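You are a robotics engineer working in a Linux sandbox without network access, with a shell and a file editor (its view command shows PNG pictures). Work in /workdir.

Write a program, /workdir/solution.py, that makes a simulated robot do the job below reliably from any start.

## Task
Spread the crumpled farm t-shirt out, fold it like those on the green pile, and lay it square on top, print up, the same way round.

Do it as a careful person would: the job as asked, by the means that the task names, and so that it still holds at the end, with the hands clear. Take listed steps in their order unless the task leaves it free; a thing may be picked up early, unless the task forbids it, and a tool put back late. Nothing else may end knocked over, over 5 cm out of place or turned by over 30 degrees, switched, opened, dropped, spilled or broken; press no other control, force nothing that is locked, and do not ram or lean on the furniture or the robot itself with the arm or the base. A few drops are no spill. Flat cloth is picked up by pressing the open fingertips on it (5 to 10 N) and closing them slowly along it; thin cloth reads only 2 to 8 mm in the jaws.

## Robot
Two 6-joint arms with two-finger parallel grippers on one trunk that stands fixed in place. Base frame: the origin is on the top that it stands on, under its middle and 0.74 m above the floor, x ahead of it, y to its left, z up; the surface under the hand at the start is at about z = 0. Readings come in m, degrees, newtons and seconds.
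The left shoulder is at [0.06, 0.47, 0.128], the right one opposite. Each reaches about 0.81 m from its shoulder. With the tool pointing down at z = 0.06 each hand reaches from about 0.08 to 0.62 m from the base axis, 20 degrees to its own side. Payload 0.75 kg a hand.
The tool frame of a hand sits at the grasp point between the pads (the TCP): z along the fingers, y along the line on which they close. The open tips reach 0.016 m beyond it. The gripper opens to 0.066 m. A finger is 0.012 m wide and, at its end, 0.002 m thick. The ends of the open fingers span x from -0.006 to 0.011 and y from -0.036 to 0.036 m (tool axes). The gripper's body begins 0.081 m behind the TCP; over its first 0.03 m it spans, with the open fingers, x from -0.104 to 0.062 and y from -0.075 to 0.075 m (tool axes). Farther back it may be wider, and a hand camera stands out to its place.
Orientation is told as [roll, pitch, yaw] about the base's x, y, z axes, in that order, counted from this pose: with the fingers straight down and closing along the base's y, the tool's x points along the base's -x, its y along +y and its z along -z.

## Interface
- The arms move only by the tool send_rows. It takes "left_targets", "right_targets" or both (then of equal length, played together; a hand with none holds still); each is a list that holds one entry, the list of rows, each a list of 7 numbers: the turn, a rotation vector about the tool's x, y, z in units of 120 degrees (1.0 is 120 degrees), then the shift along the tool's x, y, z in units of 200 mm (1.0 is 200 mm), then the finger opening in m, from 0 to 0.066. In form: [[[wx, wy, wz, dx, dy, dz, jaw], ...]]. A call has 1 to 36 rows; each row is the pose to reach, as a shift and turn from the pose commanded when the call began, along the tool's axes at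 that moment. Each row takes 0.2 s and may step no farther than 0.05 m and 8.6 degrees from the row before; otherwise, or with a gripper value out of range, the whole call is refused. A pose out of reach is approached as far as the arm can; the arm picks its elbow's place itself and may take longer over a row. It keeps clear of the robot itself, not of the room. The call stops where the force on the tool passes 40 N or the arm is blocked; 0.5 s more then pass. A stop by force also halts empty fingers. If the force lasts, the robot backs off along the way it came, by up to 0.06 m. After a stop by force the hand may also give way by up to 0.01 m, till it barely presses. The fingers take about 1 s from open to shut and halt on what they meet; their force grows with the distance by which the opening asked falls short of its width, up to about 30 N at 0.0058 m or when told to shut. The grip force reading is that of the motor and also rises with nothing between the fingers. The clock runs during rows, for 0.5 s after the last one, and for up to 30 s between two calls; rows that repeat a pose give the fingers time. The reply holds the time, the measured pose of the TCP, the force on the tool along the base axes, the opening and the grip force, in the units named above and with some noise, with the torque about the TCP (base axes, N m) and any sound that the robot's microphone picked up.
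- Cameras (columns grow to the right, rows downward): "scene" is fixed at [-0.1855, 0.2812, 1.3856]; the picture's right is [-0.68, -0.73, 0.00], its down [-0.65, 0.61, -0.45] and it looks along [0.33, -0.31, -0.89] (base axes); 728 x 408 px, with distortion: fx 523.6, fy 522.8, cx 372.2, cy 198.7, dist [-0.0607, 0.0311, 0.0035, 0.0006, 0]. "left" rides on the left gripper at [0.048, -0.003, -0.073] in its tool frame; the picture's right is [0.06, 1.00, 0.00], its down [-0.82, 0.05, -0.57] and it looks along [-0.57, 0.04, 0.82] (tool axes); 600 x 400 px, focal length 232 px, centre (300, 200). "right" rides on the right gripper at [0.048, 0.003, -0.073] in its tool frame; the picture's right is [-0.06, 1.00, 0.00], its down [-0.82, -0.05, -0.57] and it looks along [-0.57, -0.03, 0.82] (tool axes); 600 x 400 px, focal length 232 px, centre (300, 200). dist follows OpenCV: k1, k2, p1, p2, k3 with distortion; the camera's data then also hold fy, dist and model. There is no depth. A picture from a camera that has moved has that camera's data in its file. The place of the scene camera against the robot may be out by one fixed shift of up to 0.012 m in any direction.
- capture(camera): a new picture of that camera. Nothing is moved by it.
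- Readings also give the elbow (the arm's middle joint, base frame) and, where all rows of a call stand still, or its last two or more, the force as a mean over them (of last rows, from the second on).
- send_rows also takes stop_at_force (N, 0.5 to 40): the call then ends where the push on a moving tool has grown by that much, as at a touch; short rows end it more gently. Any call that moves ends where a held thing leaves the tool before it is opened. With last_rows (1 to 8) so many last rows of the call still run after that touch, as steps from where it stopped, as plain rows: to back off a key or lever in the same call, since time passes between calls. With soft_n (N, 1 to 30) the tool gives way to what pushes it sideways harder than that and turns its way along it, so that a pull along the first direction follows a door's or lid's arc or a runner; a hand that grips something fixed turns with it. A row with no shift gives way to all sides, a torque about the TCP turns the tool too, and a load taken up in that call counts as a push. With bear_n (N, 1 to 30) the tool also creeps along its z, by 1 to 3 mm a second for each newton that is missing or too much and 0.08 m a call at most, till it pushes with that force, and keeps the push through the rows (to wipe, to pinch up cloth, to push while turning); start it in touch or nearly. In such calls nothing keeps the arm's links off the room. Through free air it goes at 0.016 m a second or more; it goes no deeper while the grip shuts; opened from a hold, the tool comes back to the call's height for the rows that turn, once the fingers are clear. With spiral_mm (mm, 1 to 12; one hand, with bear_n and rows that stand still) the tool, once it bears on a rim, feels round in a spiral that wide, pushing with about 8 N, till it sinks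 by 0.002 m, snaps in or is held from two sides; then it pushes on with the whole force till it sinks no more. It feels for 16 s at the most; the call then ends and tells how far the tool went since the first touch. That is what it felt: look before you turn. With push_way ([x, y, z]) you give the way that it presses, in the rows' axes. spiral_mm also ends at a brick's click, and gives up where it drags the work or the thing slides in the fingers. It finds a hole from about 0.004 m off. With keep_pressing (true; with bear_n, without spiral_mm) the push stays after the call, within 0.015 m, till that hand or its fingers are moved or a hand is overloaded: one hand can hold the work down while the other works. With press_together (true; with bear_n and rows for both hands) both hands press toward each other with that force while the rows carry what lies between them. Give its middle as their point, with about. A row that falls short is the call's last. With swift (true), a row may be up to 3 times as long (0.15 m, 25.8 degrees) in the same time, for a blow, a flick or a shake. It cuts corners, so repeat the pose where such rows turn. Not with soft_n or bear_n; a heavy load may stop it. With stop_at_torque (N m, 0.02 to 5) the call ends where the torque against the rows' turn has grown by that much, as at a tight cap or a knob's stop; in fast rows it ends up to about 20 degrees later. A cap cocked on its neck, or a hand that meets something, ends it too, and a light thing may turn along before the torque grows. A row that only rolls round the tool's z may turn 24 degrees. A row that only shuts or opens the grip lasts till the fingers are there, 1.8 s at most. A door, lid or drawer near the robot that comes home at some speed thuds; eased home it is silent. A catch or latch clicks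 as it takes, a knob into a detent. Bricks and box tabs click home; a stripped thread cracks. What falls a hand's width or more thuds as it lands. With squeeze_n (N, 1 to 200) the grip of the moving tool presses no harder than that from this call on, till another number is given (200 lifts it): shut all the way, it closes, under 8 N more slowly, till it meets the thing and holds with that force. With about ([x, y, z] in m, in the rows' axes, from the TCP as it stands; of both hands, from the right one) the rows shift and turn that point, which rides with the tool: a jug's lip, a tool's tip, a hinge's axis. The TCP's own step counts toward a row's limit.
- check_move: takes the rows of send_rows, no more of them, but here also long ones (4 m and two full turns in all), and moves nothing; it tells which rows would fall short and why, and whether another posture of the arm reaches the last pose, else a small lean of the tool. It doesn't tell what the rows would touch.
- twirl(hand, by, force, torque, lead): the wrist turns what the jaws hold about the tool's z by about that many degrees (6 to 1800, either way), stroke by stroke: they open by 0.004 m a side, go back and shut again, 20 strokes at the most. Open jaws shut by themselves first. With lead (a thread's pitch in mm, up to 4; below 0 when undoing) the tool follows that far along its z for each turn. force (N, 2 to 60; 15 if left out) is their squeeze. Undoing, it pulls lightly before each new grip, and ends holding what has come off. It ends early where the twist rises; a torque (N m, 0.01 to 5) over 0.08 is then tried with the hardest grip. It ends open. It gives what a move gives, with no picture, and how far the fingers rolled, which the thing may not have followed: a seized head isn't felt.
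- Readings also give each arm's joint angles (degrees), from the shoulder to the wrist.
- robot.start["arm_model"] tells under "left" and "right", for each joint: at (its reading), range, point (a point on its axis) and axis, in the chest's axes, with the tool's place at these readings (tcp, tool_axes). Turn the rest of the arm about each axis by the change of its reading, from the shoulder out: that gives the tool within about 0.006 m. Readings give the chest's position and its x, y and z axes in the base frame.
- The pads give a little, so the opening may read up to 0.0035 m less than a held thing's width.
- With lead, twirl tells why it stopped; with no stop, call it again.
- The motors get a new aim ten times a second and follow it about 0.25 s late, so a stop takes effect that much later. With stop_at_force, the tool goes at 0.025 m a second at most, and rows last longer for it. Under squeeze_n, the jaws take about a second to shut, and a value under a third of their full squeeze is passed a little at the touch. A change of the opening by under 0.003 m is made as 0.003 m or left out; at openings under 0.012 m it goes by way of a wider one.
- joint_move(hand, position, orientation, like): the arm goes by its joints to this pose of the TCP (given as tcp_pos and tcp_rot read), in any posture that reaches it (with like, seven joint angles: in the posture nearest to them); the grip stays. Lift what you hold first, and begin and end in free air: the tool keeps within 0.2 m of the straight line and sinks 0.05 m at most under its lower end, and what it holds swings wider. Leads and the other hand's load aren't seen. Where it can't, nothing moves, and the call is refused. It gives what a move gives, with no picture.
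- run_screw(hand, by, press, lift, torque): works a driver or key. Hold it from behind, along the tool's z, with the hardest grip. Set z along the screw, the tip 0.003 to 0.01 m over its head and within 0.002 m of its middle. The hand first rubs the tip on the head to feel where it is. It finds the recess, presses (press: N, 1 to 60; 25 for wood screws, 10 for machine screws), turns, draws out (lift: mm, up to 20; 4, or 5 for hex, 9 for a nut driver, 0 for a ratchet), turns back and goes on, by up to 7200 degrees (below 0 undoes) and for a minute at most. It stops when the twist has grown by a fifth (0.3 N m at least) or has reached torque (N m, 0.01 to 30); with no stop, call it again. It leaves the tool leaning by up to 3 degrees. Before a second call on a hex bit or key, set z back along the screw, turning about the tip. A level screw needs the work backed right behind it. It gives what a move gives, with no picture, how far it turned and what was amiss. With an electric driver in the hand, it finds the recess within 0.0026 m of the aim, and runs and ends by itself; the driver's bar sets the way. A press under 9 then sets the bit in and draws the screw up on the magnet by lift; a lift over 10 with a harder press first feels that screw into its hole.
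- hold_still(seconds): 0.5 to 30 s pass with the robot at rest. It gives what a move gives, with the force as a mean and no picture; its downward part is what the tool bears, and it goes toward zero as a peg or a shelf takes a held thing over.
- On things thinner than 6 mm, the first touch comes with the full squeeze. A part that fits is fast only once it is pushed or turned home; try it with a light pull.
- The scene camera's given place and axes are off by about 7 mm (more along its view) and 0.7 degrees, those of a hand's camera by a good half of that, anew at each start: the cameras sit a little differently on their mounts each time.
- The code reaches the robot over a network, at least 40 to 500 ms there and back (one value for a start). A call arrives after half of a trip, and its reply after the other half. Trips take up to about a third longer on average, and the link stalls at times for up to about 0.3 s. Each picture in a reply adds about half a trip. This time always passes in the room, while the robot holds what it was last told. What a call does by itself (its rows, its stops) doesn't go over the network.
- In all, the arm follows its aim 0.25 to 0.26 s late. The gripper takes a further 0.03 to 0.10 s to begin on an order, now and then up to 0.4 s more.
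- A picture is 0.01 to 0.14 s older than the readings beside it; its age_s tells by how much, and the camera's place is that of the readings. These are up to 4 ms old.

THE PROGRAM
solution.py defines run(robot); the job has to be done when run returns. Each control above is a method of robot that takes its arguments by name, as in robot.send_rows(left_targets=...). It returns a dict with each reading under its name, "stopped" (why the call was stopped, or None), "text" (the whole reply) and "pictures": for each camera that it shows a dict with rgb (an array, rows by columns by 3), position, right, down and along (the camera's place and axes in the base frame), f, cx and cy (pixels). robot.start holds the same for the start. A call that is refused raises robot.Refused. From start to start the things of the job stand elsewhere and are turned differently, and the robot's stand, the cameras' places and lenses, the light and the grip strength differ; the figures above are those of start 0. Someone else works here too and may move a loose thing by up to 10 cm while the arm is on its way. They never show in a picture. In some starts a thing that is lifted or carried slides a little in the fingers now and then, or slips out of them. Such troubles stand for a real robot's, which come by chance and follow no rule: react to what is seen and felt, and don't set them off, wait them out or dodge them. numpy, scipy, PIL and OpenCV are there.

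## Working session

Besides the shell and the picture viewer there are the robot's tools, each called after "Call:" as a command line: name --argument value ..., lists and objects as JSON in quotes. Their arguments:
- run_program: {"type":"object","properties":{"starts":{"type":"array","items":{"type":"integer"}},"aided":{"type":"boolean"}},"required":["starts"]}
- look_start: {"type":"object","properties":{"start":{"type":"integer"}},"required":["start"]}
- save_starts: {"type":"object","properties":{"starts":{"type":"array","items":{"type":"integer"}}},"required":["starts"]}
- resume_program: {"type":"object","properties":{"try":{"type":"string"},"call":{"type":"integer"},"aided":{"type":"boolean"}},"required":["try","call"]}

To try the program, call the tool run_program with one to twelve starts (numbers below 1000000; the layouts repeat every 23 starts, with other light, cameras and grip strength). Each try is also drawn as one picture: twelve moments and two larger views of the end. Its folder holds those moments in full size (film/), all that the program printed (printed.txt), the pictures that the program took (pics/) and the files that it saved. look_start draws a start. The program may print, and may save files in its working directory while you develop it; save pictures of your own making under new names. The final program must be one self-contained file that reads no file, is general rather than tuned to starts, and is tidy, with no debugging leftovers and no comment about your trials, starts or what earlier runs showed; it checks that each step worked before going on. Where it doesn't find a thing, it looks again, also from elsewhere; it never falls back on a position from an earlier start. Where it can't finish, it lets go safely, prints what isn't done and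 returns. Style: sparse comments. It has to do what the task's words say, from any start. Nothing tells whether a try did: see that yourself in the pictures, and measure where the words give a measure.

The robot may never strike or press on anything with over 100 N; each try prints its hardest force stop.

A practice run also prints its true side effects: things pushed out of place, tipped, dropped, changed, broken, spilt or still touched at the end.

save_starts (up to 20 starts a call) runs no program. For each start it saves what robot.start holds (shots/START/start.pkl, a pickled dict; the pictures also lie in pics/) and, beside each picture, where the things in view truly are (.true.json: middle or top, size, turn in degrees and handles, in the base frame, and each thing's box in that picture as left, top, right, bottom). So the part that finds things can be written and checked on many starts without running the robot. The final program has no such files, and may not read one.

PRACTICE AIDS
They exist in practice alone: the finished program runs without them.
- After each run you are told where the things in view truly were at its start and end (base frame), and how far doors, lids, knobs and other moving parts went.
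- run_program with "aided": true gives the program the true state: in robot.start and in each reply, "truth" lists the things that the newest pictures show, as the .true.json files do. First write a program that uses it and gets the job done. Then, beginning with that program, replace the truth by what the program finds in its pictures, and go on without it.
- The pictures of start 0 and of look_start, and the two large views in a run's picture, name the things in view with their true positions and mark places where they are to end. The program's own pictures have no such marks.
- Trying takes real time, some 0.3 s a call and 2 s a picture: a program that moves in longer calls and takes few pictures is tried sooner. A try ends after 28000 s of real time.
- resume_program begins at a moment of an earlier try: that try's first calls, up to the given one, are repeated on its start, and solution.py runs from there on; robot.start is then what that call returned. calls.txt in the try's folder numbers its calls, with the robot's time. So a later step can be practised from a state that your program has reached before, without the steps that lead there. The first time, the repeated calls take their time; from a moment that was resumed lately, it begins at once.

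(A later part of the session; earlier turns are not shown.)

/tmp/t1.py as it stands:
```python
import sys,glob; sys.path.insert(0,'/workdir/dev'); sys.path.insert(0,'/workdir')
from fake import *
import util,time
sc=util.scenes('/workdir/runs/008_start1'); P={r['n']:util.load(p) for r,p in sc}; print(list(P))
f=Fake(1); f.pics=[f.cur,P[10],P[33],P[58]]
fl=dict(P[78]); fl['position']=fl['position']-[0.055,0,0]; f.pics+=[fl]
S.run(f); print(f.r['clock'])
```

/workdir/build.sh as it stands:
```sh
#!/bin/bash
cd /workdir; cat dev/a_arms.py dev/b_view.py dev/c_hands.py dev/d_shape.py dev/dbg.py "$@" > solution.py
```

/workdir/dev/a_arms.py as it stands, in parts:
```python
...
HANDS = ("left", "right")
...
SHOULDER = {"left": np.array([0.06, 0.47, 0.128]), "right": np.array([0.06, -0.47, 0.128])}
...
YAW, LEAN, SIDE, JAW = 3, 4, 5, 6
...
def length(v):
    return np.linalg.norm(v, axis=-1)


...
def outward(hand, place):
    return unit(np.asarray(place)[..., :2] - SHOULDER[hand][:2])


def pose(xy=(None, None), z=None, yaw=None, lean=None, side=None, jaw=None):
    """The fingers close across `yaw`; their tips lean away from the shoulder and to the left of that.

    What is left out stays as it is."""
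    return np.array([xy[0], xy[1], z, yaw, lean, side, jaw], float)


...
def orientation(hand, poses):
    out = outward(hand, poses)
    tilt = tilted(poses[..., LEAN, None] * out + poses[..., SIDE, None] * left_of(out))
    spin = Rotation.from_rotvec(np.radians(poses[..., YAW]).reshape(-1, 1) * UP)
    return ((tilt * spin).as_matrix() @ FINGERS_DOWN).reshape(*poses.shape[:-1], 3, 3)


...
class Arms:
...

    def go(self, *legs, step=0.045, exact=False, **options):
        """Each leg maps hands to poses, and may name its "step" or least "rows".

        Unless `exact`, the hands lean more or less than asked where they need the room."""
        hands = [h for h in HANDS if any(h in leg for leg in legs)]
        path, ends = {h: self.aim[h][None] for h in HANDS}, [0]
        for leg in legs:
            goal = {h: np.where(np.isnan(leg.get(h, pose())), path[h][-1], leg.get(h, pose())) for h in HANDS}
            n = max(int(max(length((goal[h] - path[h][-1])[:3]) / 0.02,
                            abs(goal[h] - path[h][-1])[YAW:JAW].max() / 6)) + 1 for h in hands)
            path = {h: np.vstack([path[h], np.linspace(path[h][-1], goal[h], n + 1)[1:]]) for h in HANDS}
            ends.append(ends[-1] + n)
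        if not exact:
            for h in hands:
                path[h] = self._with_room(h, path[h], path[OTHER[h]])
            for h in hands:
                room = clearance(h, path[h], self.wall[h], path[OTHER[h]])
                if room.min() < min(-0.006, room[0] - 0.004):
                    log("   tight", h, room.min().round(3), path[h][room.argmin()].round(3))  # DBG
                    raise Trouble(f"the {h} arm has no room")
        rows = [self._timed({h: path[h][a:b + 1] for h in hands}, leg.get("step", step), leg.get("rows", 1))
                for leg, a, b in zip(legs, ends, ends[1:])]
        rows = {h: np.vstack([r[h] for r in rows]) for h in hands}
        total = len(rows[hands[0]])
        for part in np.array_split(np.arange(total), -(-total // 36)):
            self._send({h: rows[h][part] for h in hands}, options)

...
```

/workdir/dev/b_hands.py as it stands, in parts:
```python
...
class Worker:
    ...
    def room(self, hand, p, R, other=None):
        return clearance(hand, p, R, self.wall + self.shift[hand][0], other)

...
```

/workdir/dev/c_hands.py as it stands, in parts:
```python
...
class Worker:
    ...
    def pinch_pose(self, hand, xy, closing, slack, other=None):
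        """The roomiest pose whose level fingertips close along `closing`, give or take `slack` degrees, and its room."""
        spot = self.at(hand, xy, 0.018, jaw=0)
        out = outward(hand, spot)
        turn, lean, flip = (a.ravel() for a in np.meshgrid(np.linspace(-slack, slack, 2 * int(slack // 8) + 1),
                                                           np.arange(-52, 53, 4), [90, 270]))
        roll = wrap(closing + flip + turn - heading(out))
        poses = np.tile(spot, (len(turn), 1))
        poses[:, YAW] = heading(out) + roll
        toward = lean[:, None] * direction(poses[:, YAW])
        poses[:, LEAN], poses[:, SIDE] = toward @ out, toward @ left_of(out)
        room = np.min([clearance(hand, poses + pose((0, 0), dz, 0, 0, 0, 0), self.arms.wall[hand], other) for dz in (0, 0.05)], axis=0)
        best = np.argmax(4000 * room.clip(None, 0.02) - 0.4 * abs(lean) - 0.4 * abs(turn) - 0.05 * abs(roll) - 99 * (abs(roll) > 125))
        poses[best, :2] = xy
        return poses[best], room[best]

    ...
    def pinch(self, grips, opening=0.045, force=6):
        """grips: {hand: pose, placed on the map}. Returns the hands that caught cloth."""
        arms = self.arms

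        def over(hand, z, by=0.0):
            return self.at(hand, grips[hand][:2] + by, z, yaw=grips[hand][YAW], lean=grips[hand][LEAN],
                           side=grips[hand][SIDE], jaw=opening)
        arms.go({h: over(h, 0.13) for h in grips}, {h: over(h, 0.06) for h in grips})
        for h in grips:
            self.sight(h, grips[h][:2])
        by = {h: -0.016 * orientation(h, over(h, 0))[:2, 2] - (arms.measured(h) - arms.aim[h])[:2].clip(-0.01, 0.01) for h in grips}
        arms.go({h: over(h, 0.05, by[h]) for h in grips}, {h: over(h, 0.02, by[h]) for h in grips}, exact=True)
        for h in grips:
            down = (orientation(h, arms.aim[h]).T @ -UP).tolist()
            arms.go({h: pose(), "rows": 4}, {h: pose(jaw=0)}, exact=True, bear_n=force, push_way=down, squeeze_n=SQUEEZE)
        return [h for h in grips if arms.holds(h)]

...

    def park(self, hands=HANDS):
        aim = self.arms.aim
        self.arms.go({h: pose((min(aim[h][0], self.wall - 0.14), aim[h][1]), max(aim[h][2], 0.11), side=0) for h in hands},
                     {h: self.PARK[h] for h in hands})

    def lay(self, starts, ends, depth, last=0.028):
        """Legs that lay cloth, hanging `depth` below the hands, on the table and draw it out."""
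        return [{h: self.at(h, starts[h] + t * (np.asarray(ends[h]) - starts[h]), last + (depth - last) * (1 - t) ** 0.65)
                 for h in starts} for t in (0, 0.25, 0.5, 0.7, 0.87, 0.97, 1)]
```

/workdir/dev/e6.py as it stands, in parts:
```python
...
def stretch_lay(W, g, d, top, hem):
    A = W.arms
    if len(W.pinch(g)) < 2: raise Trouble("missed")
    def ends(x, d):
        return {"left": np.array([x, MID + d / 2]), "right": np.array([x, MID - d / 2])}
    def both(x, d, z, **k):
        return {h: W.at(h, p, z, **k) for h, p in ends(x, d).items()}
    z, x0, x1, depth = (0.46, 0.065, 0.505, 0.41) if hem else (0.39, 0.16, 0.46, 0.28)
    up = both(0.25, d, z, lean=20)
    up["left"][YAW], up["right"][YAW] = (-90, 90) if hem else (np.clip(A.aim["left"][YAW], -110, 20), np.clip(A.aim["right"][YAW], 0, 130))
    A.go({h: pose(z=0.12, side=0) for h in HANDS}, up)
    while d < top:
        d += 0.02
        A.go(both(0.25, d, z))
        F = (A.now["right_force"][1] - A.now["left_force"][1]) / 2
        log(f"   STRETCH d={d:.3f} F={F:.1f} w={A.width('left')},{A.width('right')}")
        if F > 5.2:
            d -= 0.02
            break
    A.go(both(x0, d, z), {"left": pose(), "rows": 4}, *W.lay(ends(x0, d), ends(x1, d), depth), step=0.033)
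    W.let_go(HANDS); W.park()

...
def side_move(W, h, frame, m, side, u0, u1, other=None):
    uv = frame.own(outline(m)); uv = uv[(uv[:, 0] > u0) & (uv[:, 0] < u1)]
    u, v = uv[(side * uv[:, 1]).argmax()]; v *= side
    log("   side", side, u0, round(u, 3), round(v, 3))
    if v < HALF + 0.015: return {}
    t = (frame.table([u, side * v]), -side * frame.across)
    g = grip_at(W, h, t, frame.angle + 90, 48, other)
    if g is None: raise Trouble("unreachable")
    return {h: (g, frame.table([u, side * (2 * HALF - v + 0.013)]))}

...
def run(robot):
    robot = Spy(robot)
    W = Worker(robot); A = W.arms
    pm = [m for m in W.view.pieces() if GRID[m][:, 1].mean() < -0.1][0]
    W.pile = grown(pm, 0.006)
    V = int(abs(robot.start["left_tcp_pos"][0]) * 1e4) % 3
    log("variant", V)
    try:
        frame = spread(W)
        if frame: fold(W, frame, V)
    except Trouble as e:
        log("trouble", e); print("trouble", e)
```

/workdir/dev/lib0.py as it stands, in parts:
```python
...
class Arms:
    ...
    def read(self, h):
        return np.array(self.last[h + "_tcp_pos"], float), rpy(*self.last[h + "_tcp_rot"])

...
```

```bash
cd /workdir; python3 - <<'EOF'
s=open('dev/c_hands.py').read()
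s=s.replace("- 0.4 * abs(turn) - 0.05","- 15 * abs(turn) / slack - 0.05")
s=s.replace("""        arms.go({h: over(h, 0.13) for h in grips}, {h: over(h, 0.06) for h in grips})
""","""        back = {h: -0.06 * orientation(h, over(h, 0))[:, 2] for h in grips}
        arms.go({h: over(h, 0.06 + back[h][2], back[h][:2]) for h in grips}, {h: over(h, 0.06) for h in grips})
""")
old=s[s.index("    def park("):s.index("    def lay(")]
new='''    def park(self, hands=HANDS):
        arms = self.arms
        back = {}
        for h in hands:
            p = arms.aim[h]
            far = np.clip(length(p[:2] - SHOULDER[h][:2]) - 0.35, 0, 0.1)
            back[h] = pose(p[:2] - far * outward(h, p), max(p[2], 0.11), side=0)
        arms.go(back, {h: self.PARK[h] for h in hands}, anyway=True)

'''
s=s.replace(old,new)
open('dev/c_hands.py','w').write(s)
s=open('dev/a_arms.py').read()
s=s.replace("exact=False, **options","exact=False, anyway=False, **options").replace("if room.min() < min(-0.006, room[0] - 0.004):","if room.min() < min(-0.006, room[0] - 0.004) and not anyway:")
open('dev/a_arms.py','w').write(s)
s=open('dev/e6.py').read()
s=s.replace('np.clip(A.aim["right"][YAW], 0, 130)','np.clip(A.aim["right"][YAW], 40, 130)').replace("frame.angle + 90, 48, other","frame.angle + 90, 48 if u0 > 0.1 else 90, other")
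s=s.replace("int(abs(robot.start[\"left_tcp_pos\"][0]) * 1e4) % 3","int(abs(robot.start[\"left_tcp_pos\"][0]) * 1e4) % 3")
open('dev/e6.py','w').write(s)
EOF
./build.sh dev/e6.py; V=1 python3 /tmp/t1.py | cut -c1-110 | awk -F'[(,]' '$2<0.015'; grep -v "^#\|sight\|STRETCH" /tmp/t/log.txt | tail -12; sed -i 's/f=Fake(1)/f=Fake(13)/' /tmp/t1.py;  V=1 python3 /tmp/t1.py | cut -c1-110 | awk -F'[(,]' '$2<0.015'; grep -v "^#\|sight\|STRETCH" /tmp/t/log.txt | tail -12
```

```text
t 18.8 rows 3 tight (0.01, 'left', 2, [0.35, -0.02, 0.08, -40.0, 0.0, 0.0, 0.0])
t 120.0 rows 19 tight (-0.012, 'left', 14, [0.48, 0.0, 0.11, -25.53, 39.94, 10.25, 0.0])
t 167.6 rows 3 tight (-0.005, 'left', 2, [0.5, 0.17, 0.08, -148.26, 15.0, -0.0, 0.0])
t 178.8 rows 24 tight (-0.013, 'right', 19, [0.47, -0.01, 0.11, 19.47, 37.6, -11.03, 0.0])
t 188.4 rows 20 tight (0.005, 'right', 3, [0.45, -0.01, 0.11, 19.47, 42.79, -8.47, 0.0])
195.0
err [0.014 0.019 0.064 0.059] False
   parts [77, 131]
state 0.71 0 0.94 [ True  True  True  True] 0
err [0.014 0.007 0.032 0.019] True
   parts [34, 174]
state 0.91 179 0.93 [ True  True  True  True] 0
   side 1 0.27 0.324 0.243
   side 1 0.018 0.03 0.143
   side -1 0.2 0.2 0.16
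   side -1 0.27 0.318 0.242
   side -1 0.018 0.029 0.156
HALF FOLD
t 18.8 rows 3 tight (0.01, 'left', 2, [0.35, -0.02, 0.08, -40.0, 0.0, 0.0, 0.0])
t 34.2 rows 10 tight (0.014, 'right', 3, [0.36, -0.05, 0.15, -2.11, 17.82, 0.0, 0.0])
t 63.0 rows 11 tight (0.012, 'right', 3, [0.42, -0.09, 0.12, 48.57, 24.0, 0.0, 0.0])
t 104.8 rows 19 tight (-0.012, 'left', 14, [0.48, 0.0, 0.11, -25.53, 39.94, 10.25, 0.0])
t 113.6 rows 16 tight (0.008, 'left', 12, [0.51, 0.06, 0.05, -25.53, 26.05, 0.26, 0.0])
t 115.0 rows 3 tight (0.014, 'left', 0, [0.51, 0.07, 0.03, -25.53, 29.05, 0.0, 0.0])
t 144.8 rows 3 tight (-0.005, 'left', 2, [0.5, 0.17, 0.08, -148.26, 15.0, -0.0, 0.0])
t 156.0 rows 24 tight (-0.013, 'right', 19, [0.47, -0.01, 0.11, 19.47, 37.6, -11.03, 0.0])
t 165.6 rows 20 tight (0.005, 'right', 3, [0.45, -0.01, 0.11, 19.47, 42.79, -8.47, 0.0])
172.2
state 0.5 150 0.86 [ True  True  True  True] 0
err [0.014 0.019 0.064 0.059] False
   parts [77, 131]
state 0.71 0 0.94 [ True  True  True  True] 0
err [0.014 0.007 0.032 0.019] True
   parts [34, 174]
state 0.91 179 0.93 [ True  True  True  True] 0
   side 1 0.27 0.324 0.243
   side 1 0.018 0.03 0.143
   side -1 0.27 0.318 0.242
   side -1 0.018 0.029 0.156
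HALF FOLD
```

```bash
cd /workdir && ls && ls dev runs | head -100 && cat build.sh
```

```text
build.sh
dev
mont.py
pics
runs
sheet.py
shots
solution.py
start0
util.py
v
dev:
a_arms.py
a_base.py
b_hands.py
b_view.py
c_hands.py
d_shape.py
dbg.py
e2.py
e3.py
e4.py
e5.py
e6.py
fake.py
lib0.py
old

runs:
003_start1
004_start0
005_start1
005_start2
005_start3
006_start0
006_start1
006_start12
006_start13
006_start15
006_start17
006_start2
006_start3
006_start4
006_start5
006_start6
006_start8
007_start0
007_start1
007_start12
007_start13
007_start15
007_start17
007_start2
007_start3
007_start4
007_start5
007_start6
007_start8
008_start0
008_start1
008_start12
008_start13
008_start15
008_start17
008_start2
008_start3
008_start4
008_start5
008_start6
008_start8
#!/bin/bash
cd /workdir; cat dev/a_arms.py dev/b_view.py dev/c_hands.py dev/d_shape.py dev/dbg.py "$@" > solution.py
```

```bash
cd /workdir && cat dev/a_arms.py dev/b_view.py
```

```text
"""Spread a crumpled t-shirt, fold it like those on the pile and lay it on top."""
import cv2
import numpy as np
from scipy import ndimage, optimize
from scipy.spatial import cKDTree
from scipy.spatial.transform import Rotation

HANDS = ("left", "right")
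OTHER = {"left": "right", "right": "left"}
SHOULDER = {"left": np.array([0.06, 0.47, 0.128]), "right": np.array([0.06, -0.47, 0.128])}
UPPER_ARM, FOREARM, HAND_LENGTH = 0.3057, 0.3, 0.2
SIDE_WALL = -0.585
FINGERS_DOWN = np.diag([-1.0, 1.0, -1.0])
UP = np.array([0.0, 0.0, 1.0])
# The gripper as balls: x, y, z in the tool frame, radius.
GRIPPER = np.array([
    [0, 0.022, 0.005, 0.011], [0, -0.022, 0.005, 0.011], [0, 0.03, -0.045, 0.025], [0, -0.03, -0.045, 0.025],
    [0, 0.05, -0.1, 0.033], [0, -0.05, -0.1, 0.033], [-0.1, 0, -0.118, 0.04], [-0.05, 0, -0.125, 0.03],
    [0.048, 0, -0.088, 0.02], [0, 0, -0.15, 0.042], [0, 0, -0.2, 0.042]])
RADII = np.r_[GRIPPER[:, 3], [0.035] * 5, 0.065]
YAW, LEAN, SIDE, JAW = 3, 4, 5, 6


class Trouble(Exception):
    """A step did not work."""


def length(v):
    return np.linalg.norm(v, axis=-1)


def unit(v):
    v = np.asarray(v, float)
    return v / np.maximum(length(v), 1e-9)[..., None]


def heading(v):
    return np.degrees(np.arctan2(v[..., 1], v[..., 0]))


def direction(degrees):
    return np.stack([np.cos(np.radians(degrees)), np.sin(np.radians(degrees))], -1)


def left_of(v):
    return np.stack([-v[..., 1], v[..., 0]], -1)


def wrap(degrees, period=360.0):
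    return (degrees + period / 2) % period - period / 2


def outward(hand, place):
    return unit(np.asarray(place)[..., :2] - SHOULDER[hand][:2])


def pose(xy=(None, None), z=None, yaw=None, lean=None, side=None, jaw=None):
    """The fingers close across `yaw`; their tips lean away from the shoulder and to the left of that.

    What is left out stays as it is."""
    return np.array([xy[0], xy[1], z, yaw, lean, side, jaw], float)


def tilted(toward):
    t = np.radians(toward).reshape(-1, 2)
    return Rotation.from_rotvec(np.stack([t[:, 1], -t[:, 0], np.zeros(len(t))], -1))


def orientation(hand, poses):
    out = outward(hand, poses)
    tilt = tilted(poses[..., LEAN, None] * out + poses[..., SIDE, None] * left_of(out))
    spin = Rotation.from_rotvec(np.radians(poses[..., YAW]).reshape(-1, 1) * UP)
    return ((tilt * spin).as_matrix() @ FINGERS_DOWN).reshape(*poses.shape[:-1], 3, 3)


def arm_shape(hand, poses):
    """Centres of the balls that cover gripper and forearm, and the room left in the joints (m, roughly)."""
    p, R = poses[..., :3], orientation(hand, poses)
    wrist = p - HAND_LENGTH * R[..., 2]
    d = wrist - SHOULDER[hand]
    span, radius, plane = length(d), length(d[..., :2]), unit(d[..., :2])
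    rise = np.arctan2(d[..., 2], radius)
    rise += np.arccos(((span ** 2 + UPPER_ARM ** 2 - FOREARM ** 2) / (2 * span * UPPER_ARM)).clip(-1, 1))
    elbow = SHOULDER[hand] + UPPER_ARM * np.concatenate([np.cos(rise)[..., None] * plane, np.sin(rise)[..., None]], -1)
    fingers, arm = R[..., 2], wrist - elbow
    bend = np.degrees(np.arctan2(arm[..., 2], (arm[..., :2] * plane).sum(-1))
                      - np.arctan2((fingers[..., :2] * plane).sum(-1), -fingers[..., 2])) + 90
    askew = np.degrees(np.arcsin(abs((left_of(plane) * fingers[..., :2]).sum(-1))))
    ahead = (d[..., :2] * outward(hand, p)).sum(-1)
    room = np.min([0.6 - span, span - 0.14, ahead - 0.07, (125 - bend) * 0.003, (bend - askew - 10) * 0.003], axis=0)
    gripper = p[..., None, :] + np.einsum("...ij,kj->...ki", R, GRIPPER[:, :3])
    forearm = wrist[..., None, :] + np.linspace(0, 1, 7)[1:, None] * (elbow - wrist)[..., None, :]
    return np.concatenate([gripper, forearm], -2), room


def clearance(hand, poses, wall, other=None):
    """Least gap to joint limits, walls, shelf, table, pole, the arms' feet and the other arm (its poses)."""
    c, room = arm_shape(hand, poses)
    shelf = np.maximum([wall - 0.105, -0.55, 0.29] - c, c - [wall, 0.2, 0.46]).clip(0)
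    pole = np.hypot(c[..., 0] + 0.15 * c[..., 2], c[..., 1]) - np.where(c[..., 2] < 0.1, 0.05, 0.03)
    gaps = [wall - c[..., 0], c[..., 1] - SIDE_WALL, length(shelf), pole,
            np.where(np.arange(len(RADII)) < 4, 1, c[..., 2])]
    for s in SHOULDER.values():
        gaps.append(np.hypot((length(c[..., :2] - s[:2]) - 0.085).clip(0), (c[..., 2] - 0.16).clip(0)))
    if other is not None:
        c2 = arm_shape(OTHER[hand], other)[0]
        gaps.append((length(c[..., None, :] - c2[..., None, :, :]) - RADII).min(-1))
    return np.minimum(room, (np.min(gaps, axis=0) - RADII).min(-1))


class Arms:
    """Moves both hands along paths given in the base frame."""

    def __init__(self, robot, wall):
        self.robot = robot
        self.now = robot.start
        self.wall = {h: wall for h in HANDS}
        self.aim = {h: self.measured(h) for h in HANDS}

    def measured(self, hand):
        p = np.array(self.now[hand + "_tcp_pos"], float)
        turn = Rotation.from_euler("xyz", self.now[hand + "_tcp_rot"], degrees=True)
        tips, out = turn.apply(-UP), outward(hand, p)
        toward = np.degrees(np.arccos(np.clip(-tips[2], -1, 1))) * unit(tips[:2])
        yaw = heading((tilted(toward).inv() * turn).apply([1.0, 0, 0])[0])
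        return pose(p, p[2], heading(out) + wrap(yaw - heading(out)), toward @ out, toward @ left_of(out),
                    self.width(hand) if self.width(hand) > 0.02 else 0.0)

    def width(self, hand):
        return self.now[hand + "_grip_width"]

    def holds(self, hand):
        return 0.0004 < self.width(hand) < 0.025

    def picture(self, camera):
        return self.robot.capture(camera=camera)["pictures"][camera]

    def go(self, *legs, step=0.045, exact=False, anyway=False, **options):
        """Each leg maps hands to poses, and may name its "step" or least "rows".

        Unless `exact`, the hands lean more or less than asked where they need the room."""
        hands = [h for h in HANDS if any(h in leg for leg in legs)]
        path, ends = {h: self.aim[h][None] for h in HANDS}, [0]
        for leg in legs:
            goal = {h: np.where(np.isnan(leg.get(h, pose())), path[h][-1], leg.get(h, pose())) for h in HANDS}
            n = max(int(max(length((goal[h] - path[h][-1])[:3]) / 0.02,
                            abs(goal[h] - path[h][-1])[YAW:JAW].max() / 6)) + 1 for h in hands)
            path = {h: np.vstack([path[h], np.linspace(path[h][-1], goal[h], n + 1)[1:]]) for h in HANDS}
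            ends.append(ends[-1] + n)
        if not exact:
            for h in hands:
                path[h] = self._with_room(h, path[h], path[OTHER[h]])
            for h in hands:
                room = clearance(h, path[h], self.wall[h], path[OTHER[h]])
                if room.min() < min(-0.006, room[0] - 0.004) and not anyway:
                    log("   tight", h, room.min().round(3), path[h][room.argmin()].round(3))  # DBG
                    raise Trouble(f"the {h} arm has no room")
        rows = [self._timed({h: path[h][a:b + 1] for h in hands}, leg.get("step", step), leg.get("rows", 1))
                for leg, a, b in zip(legs, ends, ends[1:])]
        rows = {h: np.vstack([r[h] for r in rows]) for h in hands}
        total = len(rows[hands[0]])
        for part in np.array_split(np.arange(total), -(-total // 36)):
            self._send({h: rows[h][part] for h in hands}, options)

    def _with_room(self, hand, path, other):
        more = np.arange(-75, 76, 3.0)
        choices = np.repeat(path[:, None], len(more), axis=1)
        choices[..., LEAN] += more
        lack = (0.02 - clearance(hand, choices, self.wall[hand], other[:, None])).clip(0)
        cost = 0.002 * more ** 2 + 4e5 * lack ** 2
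        best, came_from = np.where(more == 0, 0, np.inf), []
        for row in cost[1:]:
            total = best + 0.04 * (more[:, None] - more) ** 2
            came_from.append(total.argmin(1))
            best = total.min(1) + row
        picks = [best.argmin()]
        for links in came_from[::-1]:
            picks.append(links[picks[-1]])
        return choices[np.arange(len(path)), picks[::-1]]

    @staticmethod
    def _timed(path, step, least):
        def efforts(poses):
            each = []
            for h, p in poses.items():
                turns = Rotation.from_matrix(orientation(h, p))
                each += [length(np.diff(p[:, :3], axis=0)) / step, np.degrees((turns[:-1].inv() * turns[1:]).magnitude()) / 8]
            return np.max(each, axis=0) + 1e-6
        total = np.r_[0, np.cumsum(efforts(path))]
        n = max(least, int(total[-1] * 0.97) + 1)
        while True:
            at = np.linspace(0, total[-1], n + 1)
            rows = {h: np.stack([np.interp(at, total, column) for column in p.T], -1) for h, p in path.items()}
            if efforts(rows).max() < 1.06:
                return {h: r[1:] for h, r in rows.items()}
            n += 1

    def _send(self, rows, options):
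        targets = {}
        for h, poses in rows.items():
            R0 = orientation(h, self.aim[h])
            turns = Rotation.from_matrix(R0.T @ orientation(h, poses)).as_rotvec() / np.radians(120)
            shifts = (poses[:, :3] - self.aim[h][:3]) @ R0 / 0.2
            targets[h + "_targets"] = [np.hstack([turns, shifts, poses[:, JAW:].clip(0, 0.066)]).tolist()]
        self.now = self.robot.send_rows(**targets, **options)
        trouble = self.now["stopped"]
        for h, poses in rows.items():
            self.aim[h] = poses[-1].copy()
            if "bear_n" in options:
                self.aim[h][2] = self.measured(h)[2]
            elif length((self.measured(h) - self.aim[h])[:3]) > 0.04:
                trouble = trouble or f"the {h} hand fell short"
        if trouble:
            for h in rows:
                self.aim[h][:JAW] = self.measured(h)[:JAW]
            raise Trouble(str(trouble))


# The table seen from above: row 0 is farthest ahead, column 0 farthest left.
CELL = 0.002
FAR, LEFT = 0.7, 0.68
MAP_SHAPE = (400, 640)


def to_cell(xy):
    xy = np.asarray(xy, float)
    return np.stack([(LEFT - xy[..., 1]) / CELL, (FAR - xy[..., 0]) / CELL], -1)


def to_table(cell):
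    cell = np.asarray(cell, float)
    return np.stack([FAR - cell[..., 1] * CELL, LEFT - cell[..., 0] * CELL], -1)


GRID = to_table(np.stack(np.meshgrid(np.arange(MAP_SHAPE[1]), np.arange(MAP_SHAPE[0])), -1))


def project(pic, points):
    d = np.asarray(points, float) - pic["position"]
    depth = np.maximum(d @ pic["along"], 1e-4)
    x, y = d @ pic["right"] / depth, d @ pic["down"] / depth
    if "dist" in pic:
        k1, k2, p1, p2, k3 = pic["dist"]
        r = np.minimum(x * x + y * y, 2.0)
        g = 1 + r * (k1 + r * (k2 + r * k3))
        x, y = x * g + 2 * p1 * x * y + p2 * (r + 2 * x * x), y * g + p1 * (r + 2 * y * y) + 2 * p2 * x * y
    return np.stack([pic["f"] * x + pic["cx"], pic.get("fy", pic["f"]) * y + pic["cy"]], -1)


def from_above(pic, z=0.004):
    """The picture as a map of the plane at height z, and where the map is covered by it."""
    uv = project(pic, np.dstack([GRID, np.full(MAP_SHAPE, z)])).clip(-9, 9999).astype(np.float32)
    rows, columns = pic["rgb"].shape[:2]
    seen = (uv >= 1).all(-1) & (uv[..., 0] < columns - 2) & (uv[..., 1] < rows - 2)
    return cv2.remap(pic["rgb"].astype(np.float32), uv[..., 0], uv[..., 1], cv2.INTER_LINEAR), seen


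def disc(radius):
    n = 2 * int(round(radius / CELL)) + 1
    return cv2.getStructuringElement(cv2.MORPH_ELLIPSE, (n, n))


def grown(mask, radius):
    return (cv2.dilate if radius > 0 else cv2.erode)(mask.astype(np.uint8), disc(abs(radius))) > 0


def outline(mask, spacing=0.002):
    """The longest contour, evenly sampled, anticlockwise seen from above."""
    big = cv2.resize(cv2.GaussianBlur(mask.astype(np.float32), (0, 0), 0.8), None, fx=2, fy=2) > 0.45
    ring = max(cv2.findContours(big.astype(np.uint8), cv2.RETR_EXTERNAL, cv2.CHAIN_APPROX_NONE)[0], key=len)
    ring = ndimage.gaussian_filter1d(to_table(ring[:, 0] / 2 - 0.25), 1.5, axis=0, mode="wrap")
    return resampled(ring, spacing)


def resampled(ring, spacing):
    if np.sum(ring[:, 0] * np.roll(ring[:, 1], -1) - ring[:, 1] * np.roll(ring[:, 0], -1)) < 0:
        ring = ring[::-1]
    ring = np.vstack([ring, ring[:1]])
    s = np.r_[0, np.cumsum(np.linalg.norm(np.diff(ring, axis=0), axis=1))]
    even = np.arange(0, s[-1] - spacing / 2, spacing)
    return np.stack([np.interp(even, s, ring[:, k]) for k in range(2)], -1)


class View:
    """One picture mapped onto the table, with the cloth in it."""

    def __init__(self, pic, z=0.004, table=None):
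        self.pic = pic
        rgb, self.seen = from_above(pic, z)
        if table is None:
            table = (GRID[..., 0] > -0.04) & (GRID[..., 0] < 0.62) & (abs(GRID[..., 1] - 0.03) < 0.58)
        self.seen &= table
        glare = rgb[..., 0] > 240
        bare = self.seen & ~glare & (rgb[..., 0] > 0.95 * rgb[..., 1]) & (rgb.sum(-1) > 200)
        tint = np.array([1.17, 1.0, 0.78])
        if bare.sum() > 300:
            tint = np.median(rgb[bare] / rgb[bare][:, 1:2].clip(1), axis=0)
        bare |= self.seen & glare
        self.rgb = rgb / tint / (np.median(rgb[bare][:, 1]) if bare.any() else 180.0)
        r, g, b = np.moveaxis(cv2.GaussianBlur(self.rgb.astype(np.float32), (0, 0), 0.6), -1, 0)
        self.greenness = np.where(glare, 0, (g - r) / (g + r + 0.1))
        self.green = self.seen & (self.greenness > 0.1)
        self.orange = self.seen & ((r - g) / (g + r + 0.1) > 0.13) & (r > 0.45)
        self.orange &= grown(self.green, 0.012)
        self.dark = ~self.green & ~self.orange & (g < 0.36)
        cloth = grown(grown(self.green | self.orange, 0.002), -0.002)
        self.cloth = ndimage.binary_fill_holes(cloth)

    def pieces(self, least=0.004):
        labels, n = ndimage.label(grown(grown(self.cloth, -0.002), 0.002))
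        areas = ndimage.sum(labels > 0, labels, range(1, n + 1)) * CELL ** 2
        return [labels == i + 1 for i in np.argsort(-areas) if areas[i] > least]
```

```bash
cd /workdir && cat dev/c_hands.py dev/d_shape.py dev/dbg.py
```

```text
def tips(mask, sharper=140, span=0.03):
    """Corners of a silhouette as (place, inward direction, angle)."""
    ring, n = outline(mask), int(span / 0.002)
    a, b = np.roll(ring, n, 0) - ring, np.roll(ring, -n, 0) - ring
    angle = np.degrees(np.arctan2(b[:, 0] * a[:, 1] - b[:, 1] * a[:, 0], (a * b).sum(1))) % 360
    found = np.where((angle == ndimage.minimum_filter1d(angle, 21, mode="wrap")) & (angle < sharper))[0]
    return [(ring[i], unit(unit(a[i]) + unit(b[i])), angle[i]) for i in found]


def find_wall(pic):
    """How far ahead the bright table top ends."""
    rgb, seen = from_above(pic, 0.0)
    band = abs(GRID[0, :, 1] - 0.05) < 0.25
    light = np.log(rgb[:, band].sum(-1) + 20)
    drop = (light[4:] - light[:-4]) * (seen[4:, band] & seen[:-4, band])
    drop = np.percentile(ndimage.maximum_filter1d(drop, 3, axis=0), 35, axis=1)
    ahead = GRID[2:-2, 0, 0]
    return ahead[np.argmax(drop * (ahead > 0.45))]


def lobes(mask, radius=0.04):
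    """Flaps that stand out from a heap, biggest first, in the form of tips."""
    beyond = ndimage.distance_transform_edt(~grown(grown(mask, -radius), radius)) * CELL * mask
    labels, n = ndimage.label(beyond > 0.004)
    sizes, corners = ndimage.sum(beyond, labels, range(1, n + 1)), tips(mask, 170)
    ends = [GRID[ndimage.maximum_position(beyond, labels, i + 1)] for i in np.argsort(-sizes)]
    return [min(corners, key=lambda t: length(t[0] - end)) for end in ends]


class Worker:
    """Looks and pinches. Places are those of the scene camera's map; `shift` takes them to a hand's readings."""

    PARK = {"left": pose((0.27, 0.55), 0.2, 20, 0, 0), "right": pose((0.31, -0.45), 0.2, 5, 0, 0)}

    def __init__(self, robot):
        self.view = View(robot.start["pictures"]["scene"])
        self.wall = find_wall(robot.start["pictures"]["scene"])
        self.arms = Arms(robot, self.wall)
        self.shift = {h: np.zeros(2) for h in HANDS}
        self.shift_known = set()

    def look(self):
        self.view = View(self.arms.picture("scene"))
        return self.view

    def at(self, hand, xy, z, **more):
        return pose(np.asarray(xy[:2]) + self.shift[hand], z, **more)

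    def place(self, hand):
        return self.arms.aim[hand][:2] - self.shift[hand]

    def pinch_pose(self, hand, xy, closing, slack, other=None):
        """The roomiest pose whose level fingertips close along `closing`, give or take `slack` degrees, and its room."""
        spot = self.at(hand, xy, 0.018, jaw=0)
        out = outward(hand, spot)
        turn, lean, flip = (a.ravel() for a in np.meshgrid(np.linspace(-slack, slack, 2 * int(slack // 8) + 1),
                                                           np.arange(-52, 53, 4), [90, 270]))
        roll = wrap(closing + flip + turn - heading(out))
        poses = np.tile(spot, (len(turn), 1))
        poses[:, YAW] = heading(out) + roll
        toward = lean[:, None] * direction(poses[:, YAW])
        poses[:, LEAN], poses[:, SIDE] = toward @ out, toward @ left_of(out)
        room = np.min([clearance(hand, poses + pose((0, 0), dz, 0, 0, 0, 0), self.arms.wall[hand], other) for dz in (0, 0.05)], axis=0)
        best = np.argmax(4000 * room.clip(None, 0.02) - 0.4 * abs(lean) - 15 * abs(turn) / slack - 0.05 * abs(roll) - 99 * (abs(roll) > 125))
        poses[best, :2] = xy
        return poses[best], room[best]

    def sight(self, hand, xy):
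        """Matches the hand camera's silhouette round xy to the scene camera's, and so renews the hand's shift."""
        close = View(self.arms.picture(hand))
        guess = xy + self.shift[hand]
        reach = 22 if hand not in self.shift_known else 11
        weight = close.seen & ~grown(close.dark, 0.004)
        weight = weight * np.exp(-(length(GRID - guess) / 0.06) ** 2)
        c, r = np.round(to_cell(guess)).astype(int)
        n = 50
        patch = np.pad(((close.cloth * 2.0 - 1) * weight).astype(np.float32), n)[r:r + 2 * n + 1, c:c + 2 * n + 1]
        c, r = np.round(to_cell(xy)).astype(int)
        scene = ((self.view.cloth * 2.0 - 1) * ~self.view.dark).astype(np.float32)
        m = n + reach
        match = cv2.matchTemplate(np.pad(scene, m)[r:r + 2 * m + 1, c:c + 2 * m + 1], patch, cv2.TM_CCORR)
        match /= max(np.abs(patch).sum(), 1.0)
        steps = np.arange(-reach, reach + 1)
        cost = 0.03 * (steps[:, None] ** 2 + steps ** 2) / reach ** 2
        j, i = np.unravel_index((match - cost).argmax(), match.shape)
        share = (patch > 0) * patch
        good = match[j, i] > 0.75 and share.sum() > 25
        snap(close, "hand" + hand[0], [guess, guess + CELL * np.array([steps[j], steps[i]])], box=(guess[0] - 0.12, guess[0] + 0.12, guess[1] - 0.12, guess[1] + 0.12))  # DBG
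        log("   sight", hand, np.round(self.shift[hand], 3), CELL * np.array([steps[j], steps[i]]), match[j, i].round(2), share.sum().round())  # DBG
        if good:
            self.shift[hand] = self.shift[hand] + CELL * np.array([steps[j], steps[i]])
            self.shift_known.add(hand)
            for h in HANDS:
                if h not in self.shift_known:
                    self.shift[h] = self.shift[hand].copy()
                self.arms.wall[h] = self.wall + self.shift[h][0]
        return good

    def pinch(self, grips, opening=0.045, force=6):
        """grips: {hand: pose, placed on the map}. Returns the hands that caught cloth."""
        arms = self.arms

        def over(hand, z, by=0.0):
            return self.at(hand, grips[hand][:2] + by, z, yaw=grips[hand][YAW], lean=grips[hand][LEAN],
                           side=grips[hand][SIDE], jaw=opening)
        back = {h: -0.06 * orientation(h, over(h, 0))[:, 2] for h in grips}
        arms.go({h: over(h, 0.06 + back[h][2], back[h][:2]) for h in grips}, {h: over(h, 0.06) for h in grips})
        for h in grips:
            self.sight(h, grips[h][:2])
        by = {h: -0.016 * orientation(h, over(h, 0))[:2, 2] - (arms.measured(h) - arms.aim[h])[:2].clip(-0.01, 0.01) for h in grips}
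        arms.go({h: over(h, 0.05, by[h]) for h in grips}, {h: over(h, 0.02, by[h]) for h in grips}, exact=True)
        for h in grips:
            down = (orientation(h, arms.aim[h]).T @ -UP).tolist()
            arms.go({h: pose(), "rows": 4}, {h: pose(jaw=0)}, exact=True, bear_n=force, push_way=down, squeeze_n=SQUEEZE)
        return [h for h in grips if arms.holds(h)]

    def let_go(self, hands, opening=0.04):
        arms = self.arms
        away = {h: arms.aim[h][:3] - 0.03 * orientation(h, arms.aim[h])[:, 2] + 0.025 * UP for h in hands}
        arms.go({h: pose(jaw=opening) for h in hands}, {h: pose(away[h], away[h][2]) for h in hands}, exact=True)

    def park(self, hands=HANDS):
        arms = self.arms
        back = {}
        for h in hands:
            p = arms.aim[h]
            far = np.clip(length(p[:2] - SHOULDER[h][:2]) - 0.35, 0, 0.1)
            back[h] = pose(p[:2] - far * outward(h, p), max(p[2], 0.11), side=0)
        arms.go(back, {h: self.PARK[h] for h in hands}, anyway=True)

    def lay(self, starts, ends, depth, last=0.028):
        """Legs that lay cloth, hanging `depth` below the hands, on the table and draw it out."""
        return [{h: self.at(h, starts[h] + t * (np.asarray(ends[h]) - starts[h]), last + (depth - last) * (1 - t) ** 0.65)
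                 for h in starts} for t in (0, 0.25, 0.5, 0.7, 0.87, 0.97, 1)]


# Half a t-shirt, from the middle of the hem round to the neck: along its axis, across it.
HALF_SHIRT = np.array([[0, 0], [0, 0.156], [0.258, 0.156], [0.26, 0.2], [0.335, 0.245], [0.43, 0.048], [0.422, 0]])
SHIRT = np.vstack([HALF_SHIRT, HALF_SHIRT[-2:0:-1] * [1, -1]])
CORNERS = SHIRT[[1, -1, 4, -4]]
HEM, SLEEVES = [0, 1], [2, 3]


def drawn(*polygons):
    mask = np.zeros(MAP_SHAPE, np.uint8)
    for polygon in polygons:
        cv2.fillPoly(mask, [np.round(to_cell(polygon) * 16).astype(np.int32)], 1, shift=4)
    return mask > 0


def overlap(a, b):
    return (a & b).sum() / max((a | b).sum(), 1)


class Frame:
    """Coordinates along and across a direction on the table."""

    def __init__(self, origin, angle):
        self.origin, self.angle = np.asarray(origin, float), angle
        self.along = direction(angle)
        self.across = left_of(self.along)

    def table(self, uv):
        return self.origin + np.asarray(uv) @ [self.along, self.across]

    def own(self, xy):
        return (np.asarray(xy) - self.origin) @ np.transpose([self.along, self.across])


def fit_flat(mask):
    """The frame of the flat t-shirt that fits the silhouette best, and how well it does."""
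    ring, model = outline(mask, 0.004), resampled(SHIRT, 0.002)
    tree, middle = cKDTree(model), GRID[mask].mean(0)
    starts = [Frame(middle - 0.225 * direction(a), a) for a in range(0, 360, 10)]
    first = max(starts, key=lambda f: overlap(drawn(f.table(SHIRT)), mask))
    found = optimize.least_squares(lambda q: tree.query(Frame(q[:2], q[2]).own(ring))[0], [*first.origin, first.angle],
                                   x_scale=[0.01, 0.01, 2], loss="cauchy", f_scale=0.004).x
    frame = Frame(found[:2], found[2])
    return frame, overlap(drawn(frame.table(SHIRT)), mask)


def folded_along(angle, offset):
    """The t-shirt's two parts and its corners once it is folded on a line, as places along and off that line."""
    line = Frame([0.225, 0] + offset * direction(angle + 90), angle)
    edge = line.own(resampled(SHIRT, 0.008))
    parts = [np.stack([edge[:, 0], (side * edge[:, 1]).clip(0)], -1)[side * edge[:, 1] > -0.008] for side in (1, -1)]
    corners = line.own(CORNERS)
    return parts, np.stack([corners[:, 0], abs(corners[:, 1])], -1), corners[:, 1] < 0


def coarse(polygons, middle):
    image = np.zeros((62, 80), np.uint8)
    for polygon in polygons:
        if len(polygon) > 2:
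            cv2.fillPoly(image, [np.round((polygon - [middle - 0.4, -0.04]) * 1600).astype(np.int32)], 1, shift=4)
    return image


def centred(polygons):
    """A coarse picture of the polygons, with their middle at the picture's, and where that middle was."""
    guess = np.vstack(polygons)[:, 0].mean()
    middle = guess + 0.01 * (np.nonzero(coarse(polygons, guess))[1].mean() - 40)
    return coarse(polygons, middle).ravel().astype(np.float32), middle


class FoldedShapes:
    """Silhouettes of the t-shirt with one straight fold, to tell which corner lies where."""

    def __init__(self):
        self.folds = [folded_along(a, d) for a in range(0, 360, 5) for d in np.arange(0, 0.25, 0.012)]
        images, self.middles = zip(*(centred(parts) for parts, _, _ in self.folds))
        self.images = np.array(images)

    def fit(self, mask):
        """Overlap of the best shape, the places of CORNERS in it, and which of them lie clear of the other part."""
        ring, best = outline(mask, 0.004), (0.0,)
        hull = cv2.approxPolyDP(cv2.convexHull(ring.astype(np.float32)), 0.012, True)[:, 0]
        for a, b in zip(hull, np.roll(hull, -1, 0)):
            if length(b - a) < 0.2:
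                continue
            for turn in (-4, 0, 4):
                line = Frame((a + b) / 2, heading(b - a) + turn)
                for inset in (0.005, -0.005):
                    image, middle = centred([line.own(ring) - [0, inset]])
                    shared = self.images @ image
                    scores = shared / (self.images.sum(1) + image.sum() - shared)
                    i = scores.argmax()
                    if scores[i] > best[0]:
                        best = scores[i], i, Frame(line.table([middle - self.middles[i], inset]), line.angle)
        if len(best) == 1:
            return 0.0, None, None
        score, i, line = best
        parts, corners, in_second = self.folds[i]
        clear = [c[1] < 0.04 or len(parts[1 - k]) < 3
                 or cv2.pointPolygonTest(parts[1 - k].astype(np.float32), tuple(map(float, c)), True) < -0.02
                 for c, k in zip(corners, in_second.astype(int))]
        log("   parts", [len(p) for p in parts]); self.parts = [line.table(p) for p in parts if len(p) > 2]  # DBG
        return score, line.table(corners), np.array(clear)

import json, time, pickle
_T0 = time.time()
_LOG = open("log.txt", "w")
_N = [0]
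def log(*a):
    print(*a, file=_LOG, flush=True)

def _shirt(r):
    for t in r.get("truth", []) or []:
        if t["name"] == "green farm t-shirt":
            return t

class Spy:
    def __init__(self, robot):
        self.r = robot; self.start = robot.start; self.Refused = robot.Refused; self.n = 0; self.truth = _shirt(robot.start); self.recs = []
    def __getattr__(self, name):
        f = getattr(self.r, name)
        def call(**kw):
            r = f(**kw); self.n += 1
            if name == "capture":
                t = _shirt(r); self.truth = t or self.truth
                log(f"#{self.n} pic {kw['camera']} t={r.get('clock')}", (t["own_corners"], t["neck"], t["lies_open"], t["top_z"]) if t else "")
                self.recs.append(dict(n=self.n, cam=kw["camera"], truth=r.get("truth"), pos=[float(v) for v in r["pictures"][kw["camera"]]["position"]]))
                json.dump(self.recs, open("recs.json", "w"))
            elif name != "check_move":
                s = f"#{self.n} {name} t={r['clock']} wall={time.time()-_T0:.0f} stop={r['stopped']} {[k for k in kw if 'targets' not in k]}"
                for h in HANDS:
                    if h + "_targets" in kw or kw.get("hand") == h:
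                        s += f" | {h[0]} p={r[h+'_tcp_pos']} r={r[h+'_tcp_rot']} F={r[h+'_force']} w={r[h+'_grip_width']} g={r[h+'_grasp_force']}"
                odd = [l for l in r["text"].split("\n") if not l.startswith(("left", "right", "clock", "chest"))]
                log(s, odd or "")
            return r
        return call

def snap(view, name, pts=(), lines=(), box=(0.0, 0.66, -0.36, 0.58)):
    im = (view.rgb[..., ::-1] * 170).clip(0, 255).astype(np.uint8)
    im = cv2.resize(im, None, fx=2, fy=2, interpolation=cv2.INTER_CUBIC)
    cols = [(0, 0, 255), (255, 0, 0), (0, 255, 255), (255, 0, 255)]
    for i, l in enumerate(lines):
        cv2.polylines(im, [np.round(to_cell(l) * 2 + 0.5).astype(np.int32)], False, cols[i % 4], 1)
    for i, p in enumerate(pts):
        cv2.circle(im, tuple(np.round(to_cell(np.array(p)[:2]) * 2 + 0.5).astype(int).tolist()), 5, cols[i % 4], 2)
    (c0, r0), (c1, r1) = (to_cell([box[1], box[3]]) * 2).astype(int), (to_cell([box[0], box[2]]) * 2).astype(int)
    _N[0] += 1
    cv2.imwrite(f"s{_N[0]:02d}_{name}.jpg", im[r0:r1, c0:c1])
```

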